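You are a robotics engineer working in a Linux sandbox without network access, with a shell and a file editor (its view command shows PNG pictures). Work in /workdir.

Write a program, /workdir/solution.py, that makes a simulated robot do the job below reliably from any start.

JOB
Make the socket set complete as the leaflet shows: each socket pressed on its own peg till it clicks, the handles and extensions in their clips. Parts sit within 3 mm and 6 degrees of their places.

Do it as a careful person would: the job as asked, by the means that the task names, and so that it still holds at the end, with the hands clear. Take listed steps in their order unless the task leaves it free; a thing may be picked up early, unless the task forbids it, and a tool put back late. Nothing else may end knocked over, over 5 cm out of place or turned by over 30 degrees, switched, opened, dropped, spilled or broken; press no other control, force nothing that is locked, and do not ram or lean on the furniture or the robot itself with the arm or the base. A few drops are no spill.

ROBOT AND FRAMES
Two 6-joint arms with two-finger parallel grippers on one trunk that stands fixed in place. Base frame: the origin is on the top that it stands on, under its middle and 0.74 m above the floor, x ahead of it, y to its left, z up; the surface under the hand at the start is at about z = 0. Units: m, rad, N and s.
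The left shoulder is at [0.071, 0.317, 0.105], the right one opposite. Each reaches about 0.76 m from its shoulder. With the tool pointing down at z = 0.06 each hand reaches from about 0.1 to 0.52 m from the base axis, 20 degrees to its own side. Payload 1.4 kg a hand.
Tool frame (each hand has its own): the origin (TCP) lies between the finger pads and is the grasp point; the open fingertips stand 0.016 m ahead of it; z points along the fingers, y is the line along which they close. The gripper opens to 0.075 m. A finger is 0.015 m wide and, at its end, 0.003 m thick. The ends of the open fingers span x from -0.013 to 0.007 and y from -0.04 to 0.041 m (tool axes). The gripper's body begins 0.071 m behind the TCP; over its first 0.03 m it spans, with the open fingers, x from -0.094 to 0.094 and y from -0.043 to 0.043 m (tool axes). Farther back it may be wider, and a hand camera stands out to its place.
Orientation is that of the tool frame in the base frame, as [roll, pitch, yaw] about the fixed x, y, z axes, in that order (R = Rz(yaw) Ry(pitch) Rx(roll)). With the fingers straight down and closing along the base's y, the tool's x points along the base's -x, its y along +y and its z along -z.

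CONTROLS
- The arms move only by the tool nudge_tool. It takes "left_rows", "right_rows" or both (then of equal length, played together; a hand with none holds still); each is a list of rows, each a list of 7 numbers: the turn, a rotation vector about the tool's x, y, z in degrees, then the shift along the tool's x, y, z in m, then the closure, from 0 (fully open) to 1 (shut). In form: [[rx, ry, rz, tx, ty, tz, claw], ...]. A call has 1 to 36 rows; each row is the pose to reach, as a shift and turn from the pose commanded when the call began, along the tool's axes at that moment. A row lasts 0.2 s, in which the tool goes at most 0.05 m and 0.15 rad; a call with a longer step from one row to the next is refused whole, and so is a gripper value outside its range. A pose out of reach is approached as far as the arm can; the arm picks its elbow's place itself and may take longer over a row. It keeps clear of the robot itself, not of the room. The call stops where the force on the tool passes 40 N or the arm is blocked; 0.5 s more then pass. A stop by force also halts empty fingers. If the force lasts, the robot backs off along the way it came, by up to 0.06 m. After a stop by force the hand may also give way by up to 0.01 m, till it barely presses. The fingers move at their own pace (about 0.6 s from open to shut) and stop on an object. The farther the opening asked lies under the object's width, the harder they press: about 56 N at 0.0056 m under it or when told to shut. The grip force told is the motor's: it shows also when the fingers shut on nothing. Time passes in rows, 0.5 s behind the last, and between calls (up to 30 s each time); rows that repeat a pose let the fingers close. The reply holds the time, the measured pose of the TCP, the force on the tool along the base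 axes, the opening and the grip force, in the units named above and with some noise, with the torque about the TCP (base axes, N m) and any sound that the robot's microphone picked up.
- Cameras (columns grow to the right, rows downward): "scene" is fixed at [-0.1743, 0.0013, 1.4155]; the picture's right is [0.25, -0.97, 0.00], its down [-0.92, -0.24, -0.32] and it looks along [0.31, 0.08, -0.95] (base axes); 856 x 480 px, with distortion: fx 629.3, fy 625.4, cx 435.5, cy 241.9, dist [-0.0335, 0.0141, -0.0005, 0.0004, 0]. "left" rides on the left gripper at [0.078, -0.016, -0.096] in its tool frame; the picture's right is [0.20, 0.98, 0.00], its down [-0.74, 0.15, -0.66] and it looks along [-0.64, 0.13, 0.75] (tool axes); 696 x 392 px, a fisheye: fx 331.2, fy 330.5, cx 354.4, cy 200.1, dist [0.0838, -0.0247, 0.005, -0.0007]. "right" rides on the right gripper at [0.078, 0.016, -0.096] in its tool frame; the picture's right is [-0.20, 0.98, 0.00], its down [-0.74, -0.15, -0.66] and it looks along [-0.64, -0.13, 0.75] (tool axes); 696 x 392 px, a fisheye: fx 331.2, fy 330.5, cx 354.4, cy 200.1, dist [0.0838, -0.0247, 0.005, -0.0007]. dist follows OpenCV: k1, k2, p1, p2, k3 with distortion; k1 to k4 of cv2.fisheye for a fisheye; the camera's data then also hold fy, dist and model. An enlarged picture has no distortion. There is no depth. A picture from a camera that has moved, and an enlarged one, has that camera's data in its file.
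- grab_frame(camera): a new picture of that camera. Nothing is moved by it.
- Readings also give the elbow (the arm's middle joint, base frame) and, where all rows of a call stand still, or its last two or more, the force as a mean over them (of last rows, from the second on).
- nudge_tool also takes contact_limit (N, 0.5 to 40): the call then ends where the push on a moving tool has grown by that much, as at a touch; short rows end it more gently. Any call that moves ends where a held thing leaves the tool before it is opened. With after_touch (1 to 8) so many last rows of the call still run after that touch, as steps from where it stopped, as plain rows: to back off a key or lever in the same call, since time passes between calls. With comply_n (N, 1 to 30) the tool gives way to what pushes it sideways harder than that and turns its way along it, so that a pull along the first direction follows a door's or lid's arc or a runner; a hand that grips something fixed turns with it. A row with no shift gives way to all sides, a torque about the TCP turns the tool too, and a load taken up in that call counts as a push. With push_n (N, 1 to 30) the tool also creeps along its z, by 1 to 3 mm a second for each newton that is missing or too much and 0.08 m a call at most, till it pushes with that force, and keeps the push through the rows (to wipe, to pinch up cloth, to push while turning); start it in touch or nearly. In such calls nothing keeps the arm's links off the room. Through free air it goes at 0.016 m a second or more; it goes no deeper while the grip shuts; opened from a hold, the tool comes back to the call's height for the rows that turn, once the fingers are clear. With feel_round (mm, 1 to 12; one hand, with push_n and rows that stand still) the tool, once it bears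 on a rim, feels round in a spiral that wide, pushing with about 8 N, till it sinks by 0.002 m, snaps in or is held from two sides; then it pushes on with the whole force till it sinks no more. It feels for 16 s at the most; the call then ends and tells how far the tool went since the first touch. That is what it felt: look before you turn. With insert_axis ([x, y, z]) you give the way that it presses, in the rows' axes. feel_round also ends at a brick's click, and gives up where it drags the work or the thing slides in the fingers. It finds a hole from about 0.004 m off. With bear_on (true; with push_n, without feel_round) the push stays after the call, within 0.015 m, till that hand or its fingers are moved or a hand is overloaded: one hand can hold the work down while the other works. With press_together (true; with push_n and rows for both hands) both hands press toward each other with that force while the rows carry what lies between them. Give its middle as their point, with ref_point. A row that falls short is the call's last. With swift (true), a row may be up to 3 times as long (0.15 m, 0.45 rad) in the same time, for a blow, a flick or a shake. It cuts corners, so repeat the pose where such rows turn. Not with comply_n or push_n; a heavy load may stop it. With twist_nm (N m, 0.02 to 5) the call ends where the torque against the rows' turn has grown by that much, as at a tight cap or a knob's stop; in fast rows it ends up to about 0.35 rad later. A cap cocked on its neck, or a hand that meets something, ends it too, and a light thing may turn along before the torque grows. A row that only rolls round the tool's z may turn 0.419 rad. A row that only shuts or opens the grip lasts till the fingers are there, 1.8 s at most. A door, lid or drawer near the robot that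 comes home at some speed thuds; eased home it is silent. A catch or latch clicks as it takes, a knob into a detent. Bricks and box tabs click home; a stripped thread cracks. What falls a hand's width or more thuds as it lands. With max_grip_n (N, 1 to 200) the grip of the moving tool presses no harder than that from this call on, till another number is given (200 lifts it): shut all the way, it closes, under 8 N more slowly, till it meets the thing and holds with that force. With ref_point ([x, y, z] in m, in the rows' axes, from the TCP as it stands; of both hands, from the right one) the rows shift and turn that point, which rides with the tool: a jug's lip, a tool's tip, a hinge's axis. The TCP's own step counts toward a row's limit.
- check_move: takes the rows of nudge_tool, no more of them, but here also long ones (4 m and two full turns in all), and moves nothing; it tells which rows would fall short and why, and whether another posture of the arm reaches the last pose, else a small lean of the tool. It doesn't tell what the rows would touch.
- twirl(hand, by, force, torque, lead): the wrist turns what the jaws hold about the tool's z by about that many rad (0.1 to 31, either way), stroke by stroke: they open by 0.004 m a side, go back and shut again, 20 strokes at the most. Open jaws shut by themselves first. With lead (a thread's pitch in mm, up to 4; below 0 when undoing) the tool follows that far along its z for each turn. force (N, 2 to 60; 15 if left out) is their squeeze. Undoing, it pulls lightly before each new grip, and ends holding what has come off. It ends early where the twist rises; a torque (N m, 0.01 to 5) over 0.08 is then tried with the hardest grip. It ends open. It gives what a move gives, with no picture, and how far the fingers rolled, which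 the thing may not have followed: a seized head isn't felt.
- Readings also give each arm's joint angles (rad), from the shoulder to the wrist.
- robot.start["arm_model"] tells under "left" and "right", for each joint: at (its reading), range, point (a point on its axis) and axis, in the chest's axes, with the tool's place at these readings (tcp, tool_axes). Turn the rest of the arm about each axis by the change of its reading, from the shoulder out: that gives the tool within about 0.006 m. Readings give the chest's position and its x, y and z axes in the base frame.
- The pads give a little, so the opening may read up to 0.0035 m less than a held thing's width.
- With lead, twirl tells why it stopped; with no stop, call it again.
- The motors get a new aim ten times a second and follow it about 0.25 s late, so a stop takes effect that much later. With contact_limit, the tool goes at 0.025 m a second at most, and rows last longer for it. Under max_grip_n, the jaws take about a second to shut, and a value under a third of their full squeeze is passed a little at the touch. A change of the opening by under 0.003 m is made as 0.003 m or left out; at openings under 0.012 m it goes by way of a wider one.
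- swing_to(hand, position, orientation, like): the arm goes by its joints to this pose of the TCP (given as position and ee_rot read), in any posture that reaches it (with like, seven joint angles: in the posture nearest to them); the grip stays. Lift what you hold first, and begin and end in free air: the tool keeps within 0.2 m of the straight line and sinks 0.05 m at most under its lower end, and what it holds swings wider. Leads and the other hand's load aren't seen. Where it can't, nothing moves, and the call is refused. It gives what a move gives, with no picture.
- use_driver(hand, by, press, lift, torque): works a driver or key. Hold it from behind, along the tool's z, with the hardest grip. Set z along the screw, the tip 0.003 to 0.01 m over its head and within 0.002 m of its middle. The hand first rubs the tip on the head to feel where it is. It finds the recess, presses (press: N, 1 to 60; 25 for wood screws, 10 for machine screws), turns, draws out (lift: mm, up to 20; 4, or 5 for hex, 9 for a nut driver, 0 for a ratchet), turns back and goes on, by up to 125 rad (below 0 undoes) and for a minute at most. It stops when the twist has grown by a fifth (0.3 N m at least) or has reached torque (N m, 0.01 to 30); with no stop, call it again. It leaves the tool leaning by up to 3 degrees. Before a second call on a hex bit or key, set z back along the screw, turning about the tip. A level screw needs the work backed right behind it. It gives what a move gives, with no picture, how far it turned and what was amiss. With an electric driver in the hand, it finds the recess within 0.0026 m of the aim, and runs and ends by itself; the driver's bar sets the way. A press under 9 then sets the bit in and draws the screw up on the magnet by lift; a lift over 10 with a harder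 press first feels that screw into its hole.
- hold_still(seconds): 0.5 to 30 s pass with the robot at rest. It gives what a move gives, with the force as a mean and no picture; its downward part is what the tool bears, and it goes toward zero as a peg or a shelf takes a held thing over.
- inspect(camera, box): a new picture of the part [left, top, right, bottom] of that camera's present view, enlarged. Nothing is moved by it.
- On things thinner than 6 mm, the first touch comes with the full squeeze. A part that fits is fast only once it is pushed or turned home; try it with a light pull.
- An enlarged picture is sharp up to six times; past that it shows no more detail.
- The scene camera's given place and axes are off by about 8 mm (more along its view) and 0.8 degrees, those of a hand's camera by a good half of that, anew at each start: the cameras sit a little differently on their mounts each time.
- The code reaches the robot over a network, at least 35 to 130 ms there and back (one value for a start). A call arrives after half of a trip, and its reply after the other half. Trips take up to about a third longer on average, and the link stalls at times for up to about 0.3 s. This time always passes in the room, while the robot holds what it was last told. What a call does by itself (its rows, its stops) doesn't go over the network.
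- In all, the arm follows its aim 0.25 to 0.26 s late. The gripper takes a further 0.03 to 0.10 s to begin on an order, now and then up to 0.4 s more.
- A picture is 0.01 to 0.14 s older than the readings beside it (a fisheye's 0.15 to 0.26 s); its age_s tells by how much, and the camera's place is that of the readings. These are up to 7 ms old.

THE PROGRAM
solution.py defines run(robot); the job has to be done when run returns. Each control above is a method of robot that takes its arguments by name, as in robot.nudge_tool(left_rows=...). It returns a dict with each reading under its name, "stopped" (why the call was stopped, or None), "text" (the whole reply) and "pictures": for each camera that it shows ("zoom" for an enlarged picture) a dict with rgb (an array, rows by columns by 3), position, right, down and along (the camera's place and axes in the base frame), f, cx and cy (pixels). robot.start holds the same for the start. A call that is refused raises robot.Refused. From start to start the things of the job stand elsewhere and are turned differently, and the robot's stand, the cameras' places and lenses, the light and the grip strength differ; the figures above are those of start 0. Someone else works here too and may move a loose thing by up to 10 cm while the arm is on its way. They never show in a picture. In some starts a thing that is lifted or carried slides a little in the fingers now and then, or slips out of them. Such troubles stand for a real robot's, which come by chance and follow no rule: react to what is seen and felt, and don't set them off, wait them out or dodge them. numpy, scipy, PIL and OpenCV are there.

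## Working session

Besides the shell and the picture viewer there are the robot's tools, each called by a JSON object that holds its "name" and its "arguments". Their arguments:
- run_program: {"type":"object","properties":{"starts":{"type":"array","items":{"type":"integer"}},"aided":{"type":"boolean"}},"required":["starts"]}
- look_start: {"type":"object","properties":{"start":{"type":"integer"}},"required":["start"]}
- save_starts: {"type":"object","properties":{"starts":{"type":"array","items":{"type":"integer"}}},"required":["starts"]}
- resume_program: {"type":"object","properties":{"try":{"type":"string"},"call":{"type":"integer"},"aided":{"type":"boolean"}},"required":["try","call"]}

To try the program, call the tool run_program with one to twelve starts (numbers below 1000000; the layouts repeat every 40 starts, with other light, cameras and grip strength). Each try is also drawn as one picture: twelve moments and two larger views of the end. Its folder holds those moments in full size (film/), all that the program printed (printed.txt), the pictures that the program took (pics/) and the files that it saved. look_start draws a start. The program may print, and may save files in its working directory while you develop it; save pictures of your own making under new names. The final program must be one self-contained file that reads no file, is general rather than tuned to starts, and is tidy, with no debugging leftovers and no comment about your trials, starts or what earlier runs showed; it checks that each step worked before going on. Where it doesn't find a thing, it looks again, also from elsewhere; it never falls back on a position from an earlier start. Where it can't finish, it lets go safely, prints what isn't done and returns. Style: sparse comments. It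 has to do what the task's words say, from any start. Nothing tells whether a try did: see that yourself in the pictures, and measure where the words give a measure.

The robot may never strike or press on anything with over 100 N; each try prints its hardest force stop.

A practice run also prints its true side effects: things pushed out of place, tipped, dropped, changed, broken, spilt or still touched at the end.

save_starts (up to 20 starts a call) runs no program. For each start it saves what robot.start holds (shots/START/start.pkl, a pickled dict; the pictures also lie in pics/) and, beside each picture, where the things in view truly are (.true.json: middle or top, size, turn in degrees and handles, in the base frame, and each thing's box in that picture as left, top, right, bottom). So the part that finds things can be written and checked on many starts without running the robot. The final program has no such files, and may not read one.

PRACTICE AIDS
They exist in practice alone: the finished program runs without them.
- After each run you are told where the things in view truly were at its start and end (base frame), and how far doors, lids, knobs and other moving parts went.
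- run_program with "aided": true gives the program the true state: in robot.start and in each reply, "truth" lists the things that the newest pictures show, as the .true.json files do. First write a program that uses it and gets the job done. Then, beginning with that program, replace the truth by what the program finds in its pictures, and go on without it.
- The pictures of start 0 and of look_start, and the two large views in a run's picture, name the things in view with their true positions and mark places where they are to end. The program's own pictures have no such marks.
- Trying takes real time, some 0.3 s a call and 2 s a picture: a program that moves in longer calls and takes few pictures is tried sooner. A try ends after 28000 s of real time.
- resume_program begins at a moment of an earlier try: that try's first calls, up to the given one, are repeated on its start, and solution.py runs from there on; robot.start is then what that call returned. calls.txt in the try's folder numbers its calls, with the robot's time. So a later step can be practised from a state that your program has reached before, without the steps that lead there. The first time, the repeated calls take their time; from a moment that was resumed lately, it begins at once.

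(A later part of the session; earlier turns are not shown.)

```bash
cd /workdir; ls; wc -l src/*.py; cat mk.sh
```

```text
bak
bk.sh
dev
ev.sh
mk.sh
nt.sh
pics
runs
shots
solution.py
src
start0
tmp
  113 src/a_geom.py
  132 src/b_model.py
  238 src/c_vision.py
  197 src/d_parts.py
  220 src/e_arm.py
  266 src/f_world.py
  129 src/f_zstray.py
  175 src/g_plan.py
  201 src/h_look.py
  232 src/i_job.py
 1903 total
#!/bin/bash
cd /workdir; cat src/*.py "$@" > solution.py; python dev/lint.py
```

```bash
cd /workdir; cat src/a_geom.py src/b_model.py src/c_vision.py
```

```text
"""Completes the socket set with both arms, guided by the hand cameras.

Poses are 4x4 matrices. Each arm is calibrated against the printed holder, so that both work in the holder's world.
"""
from contextlib import suppress
from dataclasses import dataclass
from functools import cache

import cv2
import numpy as np
from scipy.optimize import least_squares
from scipy.spatial.transform import Rotation

MM = 1e-3
DEG = np.pi / 180
X, Y, Z = np.eye(3)
inv = np.linalg.inv
norm = np.linalg.norm


class Trouble(Exception):
    """A step did not work; the part in hand, if any, is still to be dealt with."""


# ---------------------------------------------------------------- poses and kinematics

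def shift(p):
    p = np.asarray(p, float)
    T = np.zeros(p.shape[:-1] + (4, 4)) + np.eye(4)
    T[..., :3, 3] = p
    return T


def turn(v):
    v = np.asarray(v, float)
    T = shift(0 * v)
    T[..., :3, :3] = Rotation.from_rotvec(v.reshape(-1, 3)).as_matrix().reshape(v.shape + (3,))
    return T


def about(axis, angle):
    return turn(np.multiply.outer(angle, axis))


def untwist(v):
    return shift(v[..., :3]) @ turn(v[..., 3:])


def twist(T):
    v = Rotation.from_matrix(T[..., :3, :3].reshape(-1, 3, 3)).as_rotvec()
    return np.concatenate([T[..., :3, 3], v.reshape(T.shape[:-2] + (3,))], -1)


def apply(T, points):
    return np.asarray(points, float) @ T[..., :3, :3].swapaxes(-1, -2) + T[..., None, :3, 3]


def at(T, point):
    return T[..., :3, :3] @ np.asarray(point, float) + T[..., :3, 3]


def unit(v):
    return v / (norm(v, axis=-1, keepdims=True) + 1e-12)


def grid(*axes):
    return np.stack(np.meshgrid(*axes, indexing='ij'), -1).reshape(-1, len(axes))


def downward(p, yaw, tilt):
    """Tool pose at p with the fingers down, tilted towards the heading yaw."""
    return shift(p) @ about(Z, yaw) @ about(Y, np.pi - tilt)


LINKS = np.array([[0, 0, 0], [0.02, 0, 0], [0, 0, 0.264], [-0.06, 0, 0.245], [0, 0, 0.074], [0, 0, 0]])
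AXES = (Z, Y, Y, Y, X, Z)
WRIST_TO_TCP = np.array([0.044, 0, 0.1663])
LOWEST = np.array([-2.583, -1.536, 0.44, -1.536, -1.536, -2.059])
HIGHEST = np.array([2.583, 2.059, 3.054, 1.536, 1.536, 2.059])


def joint_frames(q):
    frames = [np.eye(4)]
    for j in range(6):
        frames.append(frames[-1] @ shift(LINKS[j]) @ about(AXES[j], q[..., j]))
    return frames[1:] + [frames[-1] @ shift(WRIST_TO_TCP)]


def forward(q):
    return joint_frames(q)[-1]


def inverse(T):
    """Joint angles for tool poses in the arm's own frame; beyond their range where out of reach."""
    wrist = at(T, -WRIST_TO_TCP)
    q1 = np.arctan2(wrist[..., 1], wrist[..., 0])
    M = about(Z, -q1) @ T
    pitch = np.arctan2(M[..., 0, 2], M[..., 2, 2]) % (2 * np.pi)
    x = norm(wrist[..., :2], axis=-1) - LINKS[1, 0] - LINKS[4, 2] * np.sin(pitch)
    z = wrist[..., 2] - LINKS[4, 2] * np.cos(pitch)
    upper, fore = norm(LINKS[2:4], axis=1)
    cosine = (x * x + z * z - upper ** 2 - fore ** 2) / (2 * upper * fore)
    bend = np.arccos(np.clip(cosine, -1, 1))
    q2 = np.arctan2(x, z) - np.arctan2(fore * np.sin(bend), upper + fore * np.cos(bend))
    q3 = bend + np.arctan2(-LINKS[3, 0], LINKS[3, 2])
    q5 = -np.arcsin(np.clip(M[..., 1, 2], -1, 1))
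    return np.stack([q1, q2, q3, pitch - q2 - q3, q5, np.arctan2(M[..., 1, 0], M[..., 1, 1])], -1)


def joint_room(q):
    return np.minimum(q - LOWEST, HIGHEST - q).min(-1)


# ---------------------------------------------------------------- the set

COLOURS = dict(red=(190, 45, 40), orange=(215, 120, 40), yellow=(210, 180, 60), green=(55, 140, 70),
               teal=(55, 160, 155), blue=(45, 90, 175), purple=(115, 70, 155), pink=(205, 130, 155),
               brown=(115, 72, 45), white=(205, 208, 205), black=(28, 28, 28), grey=(115, 122, 128),
               plate=(62, 65, 66), steel=(165, 172, 178), rim=(35, 65, 115), table=(135, 95, 85))
# How the parts' surfaces look, from deep shade to full light.
SHADES = dict(red=[(42, 2, 1), (115, 8, 3), (205, 55, 45)], orange=[(72, 32, 1), (160, 72, 3), (220, 120, 40)],
              yellow=[(62, 46, 1), (155, 120, 4), (210, 180, 65)], green=[(8, 42, 17), (20, 100, 40), (55, 145, 70)],
              teal=[(10, 42, 42), (24, 100, 100), (55, 165, 160)], blue=[(4, 20, 48), (10, 48, 112), (45, 92, 180)],
              purple=[(32, 15, 36), (68, 34, 78), (115, 70, 155)], pink=[(88, 45, 58), (160, 86, 112), (210, 135, 160)],
              brown=[(30, 13, 3), (72, 33, 9), (100, 55, 22)], white=[(96, 91, 88), (150, 146, 142), (225, 225, 222)],
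              grey=[(42, 42, 44), (70, 71, 75), (108, 113, 118)], black=[(2, 2, 2), (19, 13, 12), (40, 39, 39)],
              plate=[(42, 43, 44), (50, 52, 53)], rim=[(12, 25, 55), (45, 80, 140)], table=[(60, 34, 27), (125, 75, 63), (165, 120, 110)],
              steel=[(92, 94, 98), (150, 155, 160), (255, 255, 255)],
              metal=[(14, 15, 16), (60, 65, 70), (140, 145, 150), (255, 255, 255)],
              red_grip=[(55, 3, 2), (150, 15, 10), (205, 60, 52), (180, 72, 64), (135, 42, 37), (105, 22, 21)],
              yellow_grip=[(80, 60, 2), (165, 130, 5), (218, 182, 65), (200, 175, 110), (150, 122, 48)])
HOLDER_HALF = np.array([185, 112]) * MM
PLATE = 12 * MM
RIM_TOP, RIM_WIDTH = 16 * MM, 3.7 * MM
PEG_RADIUS = 6 * MM
PEG_TOP = 25 * MM
END_PLAY = 2.5 * MM
TALLEST = 80 * MM
LEAFLET_SIZE = np.array([0.42, 0.297])
LEAFLET_LEAN = 60 * DEG
LYING = about(Y, np.pi / 2) @ about(Z, np.pi)


@dataclass(eq=False)
class Part:
    """A solid of revolution about its own z axis, as (from, to, radius, colour) sections."""
    name: str
    sections: list
    home: np.ndarray
    pose: np.ndarray = None
    seated: bool = False
    fallen: bool = False
    last_seen: np.ndarray = None

    @property
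    def length(self):
        return self.sections[-1][1]

    @property
    def radius(self):
        return max(section[2] for section in self.sections)

    @property
    def weights(self):
        return np.array([(z1 - z0) * np.pi * r * r * (1.5e4 if 'grip' in str(colour) else 5e4) for z0, z1, r, colour in self.sections])

    @property
    def weight(self):
        return self.weights.sum()

    @property
    def balance(self):
        return np.average([(z0 + z1) / 2 for z0, z1, *_ in self.sections], weights=self.weights)

    def radius_at(self, z):
        return next(r for _, z1, r, _ in self.sections if z <= z1)

    @property
    def middle(self):
        return at(self.pose, Z * self.length / 2)

    @property
    def toppled(self):
        return isinstance(self, Socket) and self.pose[2, 2] < 0.7

    def lose(self, fallen=False):
        self.last_seen, self.pose, self.seated = self.middle, None, False
        self.fallen |= fallen


class Socket(Part):
    def __init__(self, colour, size, u, v, deep=False):
        height = 66 if deep else 42 if size >= 24 else 38
        top = 0.665 * size + 1
        foot = min(max(top, 11), 15)
        body = 'black' if deep else 'steel'
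        sections = [(0, 20, foot, body), (20, height - 14, top, body),
                    (height - 14, height - 2.8, top + 0.12, colour), (height - 2.8, height, top, body)]
        super().__init__(f'{"deep " if deep else ""}{colour} socket', [(a * MM, b * MM, r * MM, c) for a, b, r, c in sections],
                         shift([u * MM, v * MM, PLATE]))
        self.colour, self.deep, self.top_radius = colour, deep, top * MM
        self.rest, self.key = np.eye(4), self.sections[2]
        self.on_its_side, self.upside_down = shift(Z * self.radius) @ LYING, shift(Z * self.length) @ about(X, np.pi)
        self.datum, self.clearance = 0.0, 17 * MM
        self.mounts = [(self.home[:3, 3], np.array([PEG_RADIUS, PEG_TOP - PLATE]))]


class Tool(Part):
    """Borders are where its leading colour ends, as (direction, corners of the profile)."""

    def __init__(self, name, sections, home, pitch, clips, grips, borders):
        super().__init__(name, [(a * MM, b * MM, r * MM, c) for a, b, r, c in sections], shift(np.r_[home, 30.5] * MM) @ LYING)
        self.clips, self.grips = np.array(clips) * MM, np.array(grips) * MM
        self.borders = [(way, np.array(corners) * MM) for way, corners in borders]
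        self.datum, self.clearance = self.clips.mean(), 14 * MM
        self.key = self.sections[self.sections[0][3] == 'steel']
        self.rest = shift(Z * self.sections[0][2]) @ about(Y, pitch * DEG) @ LYING
        self.mounts = [(at(self.home, Z * z) - Z * 7.5 * MM, np.array([4 * MM, self.radius_at(z) + 4.7 * MM, 12 * MM])) for z in self.clips]
        self.mounts += [(at(self.home, Z * z) - Z * 10.5 * MM, np.array([1.5, 8, 8]) * MM) for z in (-3.3 * MM, self.length + 3.3 * MM)]

    def lodged(self, slide):
        """Its pose in the holder's frame when slid so far from home, riding up on an end stop if that is too far."""
        end, clip = (self.length, self.clips[0]) if slide > 0 else (0, self.clips[1])
        lift = (self.radius_at(end) - 2.5 * MM) * (abs(slide) > END_PLAY) * (self.radius_at(end) < 0.015 or 0.4)
        return self.home @ shift(Z * clip) @ about(Y, lift / (end - clip)) @ shift(Z * (slide - clip))


def make_parts():
    """All parts in the leaflet's order, with their homes in the holder's frame."""
    back_row = zip(('red', 'orange', 'yellow', 'green', 'teal', 'blue', 'purple', 'pink'),
                   (32, 30, 27, 24, 22, 19, 17, 15), (-150.6, -96.75, -46.15, 0.45, 43.7, 83.7, 120.3, 154.4))
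    front_row = zip(('brown', 'white', 'black', 'grey', 'red', 'yellow', 'green', 'blue'),
                    (14, 13, 12, 10, 21, 19, 17, 13), (np.arange(8) - 3.5) * 43.33)
    return ([Socket(colour, size, u, 78) for colour, size, u in back_row]
            + [Socket(colour, size, u, 14, deep=u > 0) for colour, size, u in front_row]
            + [Tool('ratchet handle', [(0, 98, 12.7, 'red_grip'), (98, 194, 7.5, 'steel'), (194, 230, 18, None)],
                    (-170.3, -38), 0.7, (30, 170), (122,), [(1, [(93, 11.8), (98.3, 8)])]),
               Tool('short extension', [(0, 20, 11, 'steel'), (20, 76, 8, 'steel'), (76, 90, 6.4, 'steel')],
                    (78.9, -38), 3.0, (27.5, 61), (42, 44, 46), [(-1, [(0, 10.5)]), (1, [(90, 6.4)])]),
               Tool('spinner handle', [(0, 80, 13, 'yellow_grip'), (80, 146, 8, 'steel'), (146, 160, 6.4, 'steel')],
                    (7.8, -84), 0.0, (25, 124.5), (62,), [(1, [(77, 13), (84, 8)])]),
               Tool('long extension', [(0, 20, 11, 'steel'), (20, 146, 8, 'steel'), (146, 160, 6.4, 'steel')],
                    (-168.2, -84), 1.7, (35, 125), (54, 64, 94, 106), [(-1, [(0, 10.5)]), (1, [(160, 6.4)])])])


# ---------------------------------------------------------------- pictures and edge fitting

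def camera_pose(picture):
    T = shift(picture['position'])
    u, _, v = np.linalg.svd(np.array([picture['right'], picture['down'], picture['along']]).T)
    T[:3, :3] = u @ v
    return T


class View:
    """A picture together with the pose of its camera."""

    def __init__(self, picture):
        self.lens = {key: picture[key] for key in ('f', 'fy', 'cx', 'cy', 'model', 'dist') if key in picture}
        self.rgb = picture['rgb']
        self.size = np.array(self.rgb.shape[1::-1])
        self.read_pose = camera_pose(picture)
        self.pose = self.read_pose
        self.gain = np.ones(3, np.float32)

    @property
    def eye(self):
        return self.pose[:3, 3]

    def image_of(self, local):
        x, y, z = np.moveaxis(local, -1, 0)
        k = self.lens.get('dist')
        if self.lens.get('model') == 'fisheye':
            r = np.hypot(x, y) + 1e-12
            t = np.minimum(np.arctan2(r, z), 1.5)
            gain = t * (1 + t ** 2 * (k[0] + t ** 2 * (k[1] + t ** 2 * (k[2] + t ** 2 * k[3])))) / r
            a, b = x * gain, y * gain
        else:
            a, b = x / np.maximum(z, 1e-6), y / np.maximum(z, 1e-6)
            if k is not None:
                r2 = np.minimum(a * a + b * b, 3.0)
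                gain = 1 + r2 * (k[0] + r2 * (k[1] + r2 * k[4]))
                a, b = (a * gain + 2 * k[2] * a * b + k[3] * (r2 + 2 * a * a),
                        b * gain + 2 * k[3] * a * b + k[2] * (r2 + 2 * b * b))
        lens = self.lens
        return np.stack([lens['f'] * a + lens['cx'], lens.get('fy', lens['f']) * b + lens['cy']], -1)

    def project(self, points):
        return self.image_of((points - self.eye) @ self.pose[:3, :3])

    def inside(self, pixels, border=3):
        return ((pixels > border) & (pixels < self.size - 1 - border)).all(-1)

    def smooth(self, sigma):
        return cv2.GaussianBlur(self.rgb * self.gain, (0, 0), sigma)


def sample(image, pixels):
    """Bilinear lookup for a two-dimensional array of pixel positions."""
    pixels = np.clip(pixels, -1e4, 1e4).astype(np.float32)
    return cv2.remap(image, pixels[..., 0], pixels[..., 1], cv2.INTER_LINEAR, borderMode=cv2.BORDER_REPLICATE)


def match_edges(view, image, covered, T, edges, reach):
    """Searches across each model edge for the change in colour that the edges' judge likes best."""
    points, along, outward, judge = edges
    pixels = view.project(apply(T, points))
    tangent = view.project(apply(T, points + 1e-4 * along)) - pixels
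    normal = unit(tangent[:, ::-1] * [1, -1])
    normal *= np.sign((normal * (view.project(apply(T, points + 1e-4 * outward)) - pixels)).sum(1))[:, None]
    offsets = np.arange(-reach - 1, reach + 1.01, 0.5)
    strength, score = judge(sample(image, pixels[:, None] + normal[:, None] * offsets[:, None]))
    offsets = offsets[1:-1]
    k = np.argmax((score * np.exp(-0.5 * (offsets / reach) ** 2))[:, 1:-1], 1) + 1
    i = np.arange(len(k))
    before, peak, after = strength[i, k - 1], strength[i, k], strength[i, k + 1]
    found = offsets[k] + 0.5 * np.clip(0.5 * (before - after) / np.minimum(before - 2 * peak + after, -1e-6), -1, 1)
    x, y = np.clip(pixels + 0.5, 0, view.size - 1).astype(int).T
    visible = view.inside(pixels) & ~covered[y, x]
    ok = (score[i, k] > 1) & visible
    return points[ok], (pixels + normal * found[:, None])[ok], normal[ok], int(visible.sum())


@dataclass
class Fit:
    pose: np.ndarray
    information: np.ndarray
    inliers: int
    share: float


def fit_edges(view, edges_at, start, frame, spread, reaches, covered, blur=0.8):
    """Fits a rigid pose to the picture. The prior's spread is a twist in the given frame."""
    image = view.smooth(blur)
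    local, v = inv(frame) @ start, np.zeros(6)
    nudges = np.vstack([np.zeros(6), 1e-5 * np.eye(6)])
    for reach in reaches:
        T = frame @ untwist(v) @ local
        points, targets, normals, tried = match_edges(view, image, covered, T, edges_at(T), reach)
        for _ in range(5):
            misses = ((targets - view.project(apply(frame @ untwist(v + nudges) @ local, points))) * normals).sum(-1)
            J = (misses[0] - misses[1:]).T / 1e-5
            weight = 0.25 / (1 + (misses[0] / (0.25 * reach)) ** 2) / max(1, reach / 4) ** 2
            information = J.T @ (J * weight[:, None])
            v += np.linalg.solve(information + np.diag(spread ** -2), J.T @ (weight * misses[0]) - v / spread ** 2)
    inliers = int((abs(misses[0]) < 0.5 * reaches[-1]).sum())
    return Fit(frame @ untwist(v) @ local, information, inliers, inliers / max(tried, 1))


# ---------------------------------------------------------------- the holder

PRINTED_BARS = [(-170.4, -72.5, -38, 25, 'red'), (-72.5, 24, -38, 14.6, 'steel'), (78.9, 168.9, -38, 14.6, 'steel'),
                (-168.2, -8.2, -84, 14.6, 'steel'), (7.7, 88.3, -84, 25, 'yellow'), (88.3, 167.9, -84, 14.6, 'steel')]
PRINTED_DISC = (41.8, -38, 18.2)


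def holder_edges(parts, eye):
    """Edges of the holder's rim and of the rings and outlines printed on it, for an eye in the holder's frame."""
    pieces = []

    def add(points, outward, inner, outer='plate', height=PLATE):
        outward = np.broadcast_to(np.pad(np.atleast_2d(outward), ((0, 0), (0, 1))), (len(points), 3))
        step = np.subtract(COLOURS[outer], COLOURS[inner])
        pieces.append((np.c_[points * MM, np.full(len(points), height)], np.cross(Z, outward), outward,
                       np.tile(step, (len(points), 1))))

    def compass(angles):
        return np.c_[np.cos(angles), np.sin(angles)]

    for part in parts:
        if isinstance(part, Socket):
            radius = max(part.top_radius / MM, 11) + 0.7
            n = compass(np.linspace(0, 2 * np.pi, int(2.5 * radius), endpoint=False))
            for side in (-1, 1):
                add(part.home[:2, 3] / MM + n * (radius + 1.5 * side), n * side, part.colour)
    for u0, u1, v, width, colour in PRINTED_BARS:
        u = np.arange(u0 + 2, u1 - 1, 3.0)
        for side in (-1, 1):
            add(grid(u, [v + side * width / 2]), [0, side], colour)
        if colour != 'steel':
            add(grid([u1], v + np.arange(-6, 7, 2.0)), [1, 0], colour, 'steel')
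    n = compass(np.r_[0:151:8, 210:360:8] * DEG)
    add(PRINTED_DISC[:2] + n * PRINTED_DISC[2], n, 'steel')
    for n in np.array([[1, 0], [-1, 0], [0, 1], [0, -1]]):
        half, span = abs(n) @ HOLDER_HALF, abs(n[::-1]) @ HOLDER_HALF - 0.008
        line = np.outer(np.arange(-span, span, 0.004), n[::-1])
        add((line + n * half) / MM, n, 'rim', 'table', 0 if eye[:2] @ n > half else RIM_TOP)
        half -= RIM_WIDTH
        add((line + n * half) / MM, -n, 'rim', 'plate', RIM_TOP if eye[:2] @ n > half else PLATE)
    *geometry, steps = [np.concatenate(column) for column in zip(*pieces)]

    def judge(profile):
        change = profile[:, 2:] - profile[:, :-2]
        aligned = (change * unit(steps)[:, None]).sum(2)
        likely = np.clip((aligned / (norm(change, axis=2) + 1e-6) - 0.7) / 0.2, 0, 1)
        return aligned, aligned * likely / np.maximum(3, 0.08 * norm(steps, axis=1))[:, None]

    return *geometry, judge


def holder_print(parts, u, v):
    image = np.tile(np.float32(COLOURS['plate']), u.shape + (1,))
    for part in parts:
        if isinstance(part, Socket):
            r = np.hypot(u - part.home[0, 3], v - part.home[1, 3])
            ring = abs(r - max(part.top_radius, 11 * MM) - 0.7 * MM) < 1.5 * MM
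            image[ring | (r < PEG_RADIUS)] = COLOURS[part.colour]
    u, v = u / MM, v / MM
    for u0, u1, middle, width, colour in PRINTED_BARS:
        image[(u > u0) & (u < u1) & (abs(v - middle) < width / 2)] = COLOURS[colour]
    image[np.hypot(u - PRINTED_DISC[0], v - PRINTED_DISC[1]) < PRINTED_DISC[2]] = COLOURS['steel']
    image[(abs(u) > 182) | (abs(v) > 109)] = COLOURS['rim']
    return image


def contrast(image):
    detail = cv2.GaussianBlur(image, (0, 0), 1.2) - cv2.GaussianBlur(image, (0, 0), 4.8)
    detail = detail @ np.float32([[0.5, 0.8, 0.5], [0.5, -0.8, 0.5], [0.5, 0, -1]])
    return detail / (norm(detail, axis=2, keepdims=True) + 15)


def search_holder(view, parts, guess, span, yaw_span):
    """Best match of the holder's print near a guessed pose."""
    cell = 2 * MM
    half = np.round(HOLDER_HALF / cell).astype(int)
    margin = int(span / cell)
    fine = np.meshgrid(*[(np.arange(-2 * h, 2 * h) + 0.5) * cell / 2 for h in half])
    pattern = contrast(cv2.resize(holder_print(parts, *fine), None, fx=0.5, fy=0.5, interpolation=cv2.INTER_AREA))
    u, v = np.meshgrid(*[(np.arange(-h - margin, h + margin) + 0.5) * cell for h in half])
    plane = np.stack([u, v, 0 * u + PLATE], -1)
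    image = view.smooth(1.0)
    best = (-np.inf, guess)
    for yaw in np.arange(-yaw_span, yaw_span + 0.01, 2.5 * DEG):
        T = guess @ about(Z, yaw)
        pixels = view.project(apply(T, plane))
        seen = contrast(sample(image, pixels)) * view.inside(pixels)[..., None]
        _, score, _, place = cv2.minMaxLoc(cv2.matchTemplate(seen, pattern, cv2.TM_CCORR))
        if score > best[0]:
            best = (score, T @ shift(np.r_[(np.array(place) - margin) * cell, 0]))
    return best[1]


def search_leaflet(views, holder):
    """Pose of the leaflet's lower edge, where pale paper meets the reddish table."""
    maps = []
    for view in views:
        image = view.smooth(1.0)
        reddish = np.clip(((image[..., 0] - image[..., 2]) / (image.sum(2) + 20) - 0.04) / 0.06, 0, 1)
        maps.append((np.clip((image.min(2) - 60) / 50, 0, 1) * (1 - reddish), reddish))
    half = LEAFLET_SIZE[0] / 2
    across, upward = np.linspace(-half, half, 20), np.linspace(0.01, 0.12, 8)

    def outline(grow):
        sides = apply(about(X, LEAFLET_LEAN), grid([-half - grow, half + grow], upward, [0]))
        return np.vstack([grid(across, [-grow], [0]), sides]) + Z * 4 * MM

    best = holder @ shift(Y * (HOLDER_HALF[1] + 0.06))
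    for step, count in ((0.016, 8), (0.006, 3), (0.002, 3)):
        k = np.arange(-count, count + 1)
        moves = grid(k * step, k * step * 0.6, [0], [0], [0], k * step * 3)
        poses = best @ untwist(moves)
        inner, outer = apply(poses, outline(-0.7 * step)), apply(poses, outline(0.7 * step))
        score = 0
        for view, (paper, table) in zip(views, maps):
            a, b = view.project(inner), view.project(outer)
            score += (sample(paper, a) * sample(table, b) * (view.inside(a) & view.inside(b))).sum(1)
        best = poses[score.argmax()]
    return best


def white_balance(views, holder):
    """Gains that give the holder's pale bars their known colour."""
    bars = np.vstack([grid(np.arange(u0 + 4, u1 - 3, 4.0) * MM, [v * MM], [PLATE])
                      for u0, u1, v, _, colour in PRINTED_BARS if colour == 'steel'])
    seen = []
    for view in views:
        pixels = view.project(apply(holder, bars))
        seen.extend(sample(view.smooth(0.8), pixels[None])[0][view.inside(pixels)])
    seen = np.array(seen)
    brightness = seen.sum(1)
    return np.float32([170, 173, 175] / np.median(seen[brightness > 0.8 * np.percentile(brightness, 85)], 0))
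```

```bash
cd /workdir; cat src/d_parts.py src/e_arm.py
```

```text
# ---------------------------------------------------------------- recognising parts

@cache
def likeness(colour, sheen=0):
    """How well each coded pixel value suits a surface; the last entry is for pixels that the hand covers."""
    cube = grid(*[np.arange(2, 256, 4)] * 3).astype(np.float32)
    shades = [*SHADES[colour], np.add(SHADES[colour][-1], sheen)]
    shades = np.linspace(shades[:-1], shades[1:], 10).reshape(-1, 3)
    miss = np.min([norm(cube - shade, axis=1) / (9 + 0.075 * norm(shade)) for shade in shades], 0)
    return np.append(1 / (1 + miss ** 4), np.nan).astype(np.float32)


def colour_codes(image):
    return np.clip(image / 4, 0, 63).astype(np.int32) @ np.int32([64 * 64, 64, 1])


def likeness_at(view, colour, points, behind=False):
    """Likeness of the pixels that show the points. Behind a part, only those count that show no other known thing."""
    x, y = np.moveaxis(np.clip(view.project(points) + 0.5, 0, view.size - 1).astype(int), -1, 0)
    return likeness(colour)[(view.backdrop if behind else view.codes)[y, x]]


def on_side(angles, radius, heights):
    a, z = grid(np.multiply(angles, DEG), heights).T
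    return np.c_[radius * np.cos(a), radius * np.sin(a), z]


def features(part, upward):
    """Patches as (colour, points in it, points around it, is an end face), with x towards the eye."""
    found = []
    for k, (z0, z1, r, colour) in enumerate(part.sections):
        if colour is None or z1 - z0 < 9 * MM or (upward and colour == 'steel'):
            continue
        heights = np.linspace(z0 + 3 * MM, z1 - 3 * MM, int((z1 - z0) / 0.016) + 2)
        ends = [z for j, z in ((k - 1, z0 - 4 * MM), (k + 1, z1 + 4 * MM))
                if not 0 <= j < len(part.sections) or part.sections[j][3] not in (colour, None)]
        around = np.vstack([on_side([-90, 90], r + 3.5 * MM, heights), on_side([-30, 0, 30], r, ends)])
        found.append((colour, on_side(np.linspace(-1, 1, 4) * (32 if colour == 'steel' else 50), r, heights), around, False))
    if upward:
        r, z = part.sections[-1 if upward > 0 else 0][2], [part.length * (upward > 0)]
        found.append(('metal', on_side(range(0, 360, 36), 0.9 * r - 0.8 * MM, z),
                      on_side(range(80, 281, 40), r + 3 * MM, z), True))
    return found


def nearness(view, points):
    return np.clip((0.46 - norm(view.eye - points, axis=-1)) / 0.25, 0, 1)


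def agreement(part, poses, views, strict=True):
    """How well the views show the part at each pose, from 0 to 1. If strict, a patch out of sight counts against it."""
    upward = int(round(poses[0, 2, 2] / 1.4))
    patches = features(part, upward)
    middles = at(poses, Z * part.length / 2)
    sums, weights = np.zeros((2, len(patches), len(poses)))
    for view in views:
        weight = nearness(view, middles) * view.inside(view.project(middles), -40)
        k = np.flatnonzero(weight)
        if not len(k):
            continue
        sight = unit(view.eye - middles[k])
        along = (sight * poses[k, :3, 2]).sum(1)
        facing = ((sight + Z)[:, None] @ poses[k, :3, :3])[:, 0]
        frames = poses[k] @ about(Z, np.arctan2(facing[:, 1], facing[:, 0]))
        for j, (colour, within, around, end) in enumerate(patches):
            a, b = likeness_at(view, colour, apply(frames, within)), likeness_at(view, colour, apply(frames, around), behind=end)
            seen = np.isfinite(a).mean(1)
            w = weight[k] * seen ** 2 * np.clip(2 * (abs(along) if end else np.sqrt(1 - along ** 2)) - 0.3, 0, 1)
            sums[j, k] += w * (np.nansum(a, 1) / (seen * len(within) + 1e-6) - np.nansum(b, 1) / (np.isfinite(b).sum(1) + 1e-6))
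            weights[j, k] += w
    shares = np.ones_like(weights) if strict else np.minimum(weights, 0.5) ** 2 + 1e-9
    return np.exp(np.average(np.log(np.maximum(sums / (weights + 0.15), 0.02)), 0, shares))


def stances(part, fallen):
    """Groups of poses in which the part can rest, with its key section over the origin."""
    def spun(T, count):
        return about(Z, np.arange(count) * 2 * np.pi / count) @ shift(-at(T, Z * np.mean(part.key[:2])) * [1, 1, 0]) @ T

    if isinstance(part, Tool):
        return [spun(part.rest, 60)]
    return [spun(part.rest, 1)] + fallen * [spun(part.upside_down, 1), spun(part.on_its_side, 24)]


def presence(colour, centres, radius, views):
    """How much the views show the colour at the near side of upright cylinders."""
    sums, weights = np.zeros((2, len(centres)))
    for view in views:
        weight = nearness(view, centres)
        k = np.flatnonzero(weight)
        value = likeness_at(view, colour, centres[k] + radius * unit((view.eye - centres[k]) * [1, 1, 0]))
        sums[k] += weight[k] * np.nan_to_num(value)
        weights[k] += weight[k] * np.isfinite(value)
    return sums / (weights + 0.3)


def locate(part, views, spots, fallen=False, count=4):
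    """Likely poses of the part on the given spots, as (score, pose) with the best first."""
    z0, z1, radius, colour = part.key
    found = []
    for group in stances(part, fallen):
        lying = len(group) > 1
        centres = spots + at(group[0], Z * (z0 + z1) / 2) + Z * radius * (lying and isinstance(part, Socket))
        value = presence(colour, centres, radius * (not lying), views)
        likely = np.argsort(-value)[:max(1, (value > 0.25).sum())]
        around = centres[likely, None] + on_side(range(0, 360, 60), radius + 0.015, [0])
        value = value[likely] - presence(colour, around.reshape(-1, 3), 0, views).reshape(-1, 6).mean(1)
        likely = likely[np.argsort(-value)[:min(30000 // len(group), 1500)]]
        poses = (shift(spots[likely])[:, None] @ group).reshape(-1, 4, 4)
        scores = agreement(part, poses, views)
        middles = at(poses, Z * part.length / 2)
        for _ in range(count):
            best = scores.argmax()
            if scores[best] < 0.1:
                break
            found.append(polish(part, poses[best], views))
            scores[(norm(middles - middles[best], axis=1) < 0.022) & (poses[:, :3, 2] @ poses[best, :3, 2] > 0)] = 0
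    return sorted(found, key=lambda item: -item[0])


def polish(part, pose, views, strict=True):
    """Slides and turns the part on its surface to where it agrees best, as (score, pose)."""
    for step in (2.5 * MM, 1.2 * MM, 0.6 * MM):
        k = np.arange(-2, 3) * step
        moves = grid(k, k, [0], [0], [0], k[::2] / part.length if abs(pose[2, 2]) < 0.7 else [0])
        pivot = shift(at(pose, Z * part.length / 2))
        poses = pivot @ untwist(moves) @ inv(pivot) @ pose
        scores = agreement(part, poses, views, strict)
        pose = poses[scores.argmax()]
    return scores.max(), pose


def slide_along(part, pose, view):
    """Slides a lying tool along its axis to where its borders show, as (score, pose)."""
    eye = at(inv(pose), view.eye)
    facing = np.arctan2(eye[1], eye[0] + 0.5 * norm(eye[:2])) / DEG
    moves = np.arange(-14, 14, 0.25) * MM
    poses = pose @ shift(np.outer(moves, Z))
    score, total = 0 * moves, 0.1
    for way, corners in part.borders:
        z, r = max(corners, key=lambda c: way * (c[0] - eye[2]) / (norm(eye[:2]) - c[1]))
        within, beyond = (likeness_at(view, part.key[3], apply(poses, on_side(
            facing + np.linspace(-20, 20, 5), r, z + side * way * np.arange(0.25, 5, 0.25) * MM))) for side in (-1, 1))
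        seen = np.isfinite(within + beyond)
        weight = seen[abs(moves) < 5 * MM].mean() ** 2 * unit(eye - Z * z)[0] ** 4
        score += weight * np.nansum(within - beyond, 1) / np.maximum(seen.sum(1), 0.4 * seen.shape[1])
        total += weight
    return score.max() / total, poses[score.argmax()]


def part_edges(part, pose, view):
    """The part's outlines and colour borders as the view shows them, each with the colour just inside it."""
    eye = at(inv(pose), view.eye)
    facing, across = np.arctan2(eye[1], eye[0]) / DEG, np.hypot(eye[0], eye[1])
    pieces = []

    def add(points, along, outward, colour):
        pieces.append((points, *np.broadcast_arrays(along, outward, points)[:2], np.full(len(points), colour, object)))

    for k, (z0, z1, r, colour) in enumerate(part.sections):
        limb = np.arccos(min(r / across, 1)) / DEG
        plain = colour in ('steel', None) or (colour == 'black' and part.key[3] != 'black')
        arc = facing + np.linspace(-0.85, 0.85, 25) * limb
        if not plain or z1 - z0 > 9 * MM:
            sides = on_side([facing - limb, facing + limb], r, np.linspace(z0 + 2 * MM, z1 - 2 * MM, int((z1 - z0) / 0.002)))
            add(sides, Z, sides * [1, 1, 0], None if plain else colour)
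        for z, way in ((z0, -1), (z1, 1)):
            if not plain or (k, way) == (0, -1):
                ring = on_side(arc, r - 0.7 * MM * (z == 0), [z])
                add(ring, np.cross(Z, ring), way * Z, None if plain else colour)
    if eye[2] > part.length and isinstance(part, Socket):
        ring = on_side(facing + np.linspace(105, 255, 30), part.top_radius - 0.9 * MM, [part.length])
        add(ring, np.cross(Z, ring), ring * [1, 1, 0], None if part.deep else 'steel')
    points, *rest = [np.concatenate(column) for column in zip(*pieces)]
    rays = points[:, None] + unit(eye - points)[:, None] * np.geomspace(2 * MM, 0.06, 14)[:, None]
    hidden = np.any([(rays[..., 2] > z0) & (rays[..., 2] < z1) & (norm(rays[..., :2], axis=2) < r - 0.5 * MM)
                     for z0, z1, r, _ in part.sections], (0, 2))
    *geometry, colours = [column[~hidden] for column in (points, *rest)]

    def judge(profile):
        strength = norm(profile[:, 2:] - profile[:, :-2], axis=2)
        codes = np.pad(colour_codes(profile), ((0, 0), (4, 4)), 'edge')
        likely = np.full(strength.shape, 0.6)
        for colour in set(colours) - {None}:
            like = likeness(colour)[codes[colours == colour]]
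            likely[colours == colour] = like[:, :-10] * (1 - 0.8 * like[:, 10:])
        return strength, strength * likely / 2

    return *geometry, judge


def fit_part(part, view, start, frame, spread):
    per_mm = view.lens['f'] * MM / norm(view.eye - frame[:3, 3])
    return fit_edges(view, lambda T: part_edges(part, T, view), start, frame, np.array(spread),
                     np.round(np.array([4, 2.5, 1.2, 0.6, 0.5]) * per_mm + 1), view.codes < 0, blur=0.6 + 0.08 * per_mm)


# ---------------------------------------------------------------- an arm

FULL_OPENING = 75 * MM


class Arm:
    """Moves one arm in true poses, making up for its friction and for the errors of its readings."""
    FRICTION = np.array([9, 15, 16, 12, 12, 13]) * 1e-3
    STIFFNESS = np.array([80, 80, 80, 10, 10, 10])
    PLAY = np.array([3.2, 1.4, 1.1, 2.6, 3.6, 6.2]) * 1e-3
    # Spread of the errors: twist of the base, joint offsets, twist of the camera's mount.
    SPREAD = np.array([25, 25, 8, 20, 20, 25, 5, 20, 20, 70, 30, 60, 2, 2, 7, 6, 6, 6]) * 1e-3
    REPEATABILITY = np.array([0.5, 0.5, 0.5, 2.7, 2.7, 2.7]) * 1e-3

    def __init__(self, robot, hand):
        self.robot, self.hand, self.reply = robot, hand, robot.start
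        self.side = 1 if hand == 'left' else -1
        model = robot.start['arm_model'][hand]
        self.read_base = shift(np.add([*model['point'][0][:2], model['point'][1][2]], robot.start['chest position']))
        self.read_mount = inv(self.read_pose()) @ camera_pose(robot.start['pictures'][hand])
        self.lens = View(robot.start['pictures'][hand])
        self.gain = np.ones(3, np.float32)
        self.errors = np.zeros(len(self.SPREAD))
        self.sightings = []
        self.refused = []
        self.aim, self.aim_known = self.joints, False
        self.edges = np.array([-self.FRICTION, self.FRICTION])
        self.opening = FULL_OPENING
        self.held = None
        self.hold = None
        self.width = 0.0
        self.clicked = False

    def reading(self, name):
        return self.reply[f'{self.hand}_{name}']

    def read_pose(self):
        T = shift(self.reading('position'))
        T[:3, :3] = Rotation.from_euler('xyz', self.reading('ee_rot')).as_matrix()
        return T

    @property
    def joints(self):
        return inverse(inv(self.read_base) @ self.read_pose())

    @property
    def base(self):
        return self.read_base @ untwist(self.errors[:6])

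    @property
    def mount(self):
        return self.read_mount @ untwist(self.errors[12:])

    @property
    def pose(self):
        return self.pose_for(self.with_play(self.joints))

    @property
    def parking(self):
        return inverse(downward([0.16, 0, 0.05], 0, 0.06)) - self.errors[6:12]

    def with_play(self, q):
        return q + self.PLAY * np.tanh((q - self.aim) / 0.003)

    def pose_for(self, q):
        return self.base @ forward(q + self.errors[6:12])

    def joints_for(self, T):
        return inverse(inv(self.base) @ T) - self.errors[6:12]

    def reaches(self, T, room=0.05):
        q = self.joints_for(T)
        return np.minimum(joint_room(q), joint_room(q + self.errors[6:12])) > room

    # -- seeing

    def look(self, box=None):
        if box is None:
            view = View(self.robot.grab_frame(camera=self.hand)['pictures'][self.hand])
        else:
            view = View(self.robot.inspect(camera=self.hand, box=[int(b) for b in box])['pictures']['zoom'])
        view.joints = self.with_play(inverse(inv(self.read_base) @ view.read_pose @ inv(self.read_mount)))
        view.opening = self.reading('gripper_width')
        return self.place_view(view)

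    def place_view(self, view):
        view.tool = self.pose_for(view.joints)
        view.pose = view.tool @ self.mount
        view.gain = self.gain
        view.codes = view.backdrop = np.where(hand_cover(view), -1, colour_codes(view.smooth(0.6)))
        return view

    def calibrate(self, q, camera, information):
        """Adds a measured camera pose and fits the arm's errors to all of them."""
        covariance = inv(information + np.eye(6)) + np.diag(self.REPEATABILITY ** 2)
        self.sightings.append((q, camera, np.linalg.cholesky(inv(covariance)).T))
        joints, cameras, weights = map(np.array, zip(*self.sightings))

        def misses(e):
            tools = self.read_base @ untwist(e[:6]) @ forward(joints + e[6:12])
            miss = twist(inv(tools) @ cameras @ inv(self.read_mount @ untwist(e[12:])))
            return np.r_[(weights @ miss[..., None]).ravel(), e / self.SPREAD]

        self.errors = least_squares(misses, self.errors, loss='huber', f_scale=2.5, x_scale=self.SPREAD).x

    # -- moving

    def command(self, control, **arguments):
        try:
            self.reply = getattr(self.robot, control)(**arguments)
        except self.robot.Refused as refusal:
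            raise Trouble(f'the {self.hand} arm refused a move: {refusal}') from None
        self.clicked |= any('snap' in line or 'click' in line for line in self.reply['text'].splitlines() if 'heard' in line)
        if self.held and self.reading('gripper_width') < self.width - 4 * MM or 'left the tool' in (self.reply['stopped'] or ''):
            self.aim, self.aim_known = self.joints, False
            part, self.held = self.held, None
            if part:
                part.pose = self.pose @ self.hold
                part.lose(fallen=True)
            raise Trouble(f'something slipped out of the {self.hand} hand')

    def resync(self, rise=0.0):
        """Commands an absolute pose, for when the commanded pose is not known."""
        T = shift(Z * rise) @ self.read_pose()
        self.command('swing_to', hand=self.hand, position=T[:3, 3].tolist(), like=self.reading('joint angles'),
                     orientation=Rotation.from_matrix(T[:3, :3]).as_euler('xyz').tolist())
        self.aim, self.aim_known = inverse(inv(self.read_base) @ T), not self.reply['stopped']

    def send(self, aims, opening=None):
        """Plays joint aims as rows, split so that no row and no call is too long."""
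        self.opening = self.opening if opening is None else opening
        rows = [self.aim]
        for aim in np.clip(aims, LOWEST + 0.002, HIGHEST - 0.002):
            step = twist(inv(forward(rows[-1])) @ forward(aim))
            count = int(max(norm(step[:3]) / 0.04, norm(step[3:]) / 0.125)) + 1
            rows.extend(np.linspace(rows[-1], aim, count + 1)[1:])
        for first in range(1, len(rows), 36):
            chunk = np.array(rows[first:first + 36])
            moves = twist(inv(forward(self.aim)) @ forward(chunk))
            table = np.c_[moves[:, 3:] / DEG, moves[:, :3], np.full(len(chunk), 1 - self.opening / FULL_OPENING)]
            self.command('nudge_tool', **{f'{self.hand}_rows': table.tolist()})
            self.aim = chunk[-1]
            guarded = "robot's body" in self.reply['text']
            if guarded:
                self.refused.append(chunk[abs(chunk - self.joints).max(1).argmin()])
            if guarded or self.reply['stopped'] or abs(self.joints - self.aim).max() > 0.25:
                self.aim, self.aim_known = self.joints, False
                raise Trouble(f'the {self.hand} arm stopped: {self.reply["stopped"] or "short of its aim"}')

    def yielding(self, q, point, force):
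        """How far the joints give way to a force on a point of the tool."""
        frames = joint_frames(q)
        point = at(frames[-1], point)
        torques = [frame[:3, :3] @ axis @ np.cross(point - frame[:3, 3], force) for frame, axis in zip(frames, AXES)]
        return np.array(torques) / self.STIFFNESS

    def sag(self, q):
        if self.held is None:
            return np.zeros(6)
        return self.yielding(q, at(self.hold, Z * self.held.balance), -Z * self.held.weight)

    def follow(self, path, opening=None, learn=True):
        """Leads each joint by its friction and its load, so that the arm itself passes through the path."""
        aims, rest, lead = [], self.with_play(self.joints), np.zeros(6)
        ahead = self.aim - rest + self.sag(rest)
        for q in path:
            moving = abs(q - rest) > 0.002
            lead = np.where(moving, np.sign(q - rest), lead)
            rest = np.where(moving, q, rest)
            ahead = np.where(lead, np.where(lead > 0, self.edges[1], self.edges[0]) + lead * self.PLAY, ahead)
            aims.append(rest + ahead - self.sag(q))
        self.send(aims + aims[-1:], opening)
        if learn:
            lag = np.clip(rest + lead * self.PLAY - self.joints, -0.02, 0.02)
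            self.edges += 0.5 * lag * np.array([lead < 0, lead > 0])

    def line(self, goal, step=0.015, learn=True):
        """Moves the tool along a straight line."""
        start = self.pose
        move = twist(inv(start) @ goal)
        count = int(max(norm(move[:3]) / step, norm(move[3:]) / 0.08)) + 1
        parts = np.r_[np.arange(1, count), count - 0.3, count] / count
        path = self.joints_for(start @ untwist(np.outer(parts, move)))
        if joint_room(path[-1]) < 0:
            raise Trouble(f'a pose is out of reach for the {self.hand} arm')
        self.follow(path, learn=learn)

    def settle(self, goal, point, tolerance, tries=5):
        """Repeats the move until a point of the tool is near enough to where the goal has it."""
        for _ in range(tries):
            self.line(goal)
            miss = at(self.pose, point) - at(goal, point)
            note('     in', miss / MM)
            if norm(miss * [1, 1, 0.6]) < tolerance:
                break

    def swing(self, waypoints, opening=None):
        """Moves joint by joint through the waypoints."""
        path = [self.joints]
        for q in waypoints:
            span = max(abs(q - path[-1]).max() / 0.08, norm((forward(q) - forward(path[-1]))[:3, 3]) / 0.03)
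            count = int(span) + 1
            path.extend(path[-1] + np.outer(np.r_[np.arange(1, count), count - 0.3, count] / count, q - path[-1]))
        self.follow(path[1:], opening)

    def push(self, point, force):
        """Presses a point of the tool straight down from where it stands, by aiming past it."""
        q = self.joints_for(raised(self.pose, -3 * MM))
        way = q - self.with_play(self.joints)
        lead = np.where(way > 0, self.edges[1], self.edges[0]) * (abs(way) > 0.002)
        try:
            self.send([q + lead - self.sag(q) + self.yielding(q, point, -Z * force)] * 2)
        except Trouble:
            if self.held is None or not self.clicked:
                raise

    def set_opening(self, opening):
        self.send([self.aim] * 3, opening)
```

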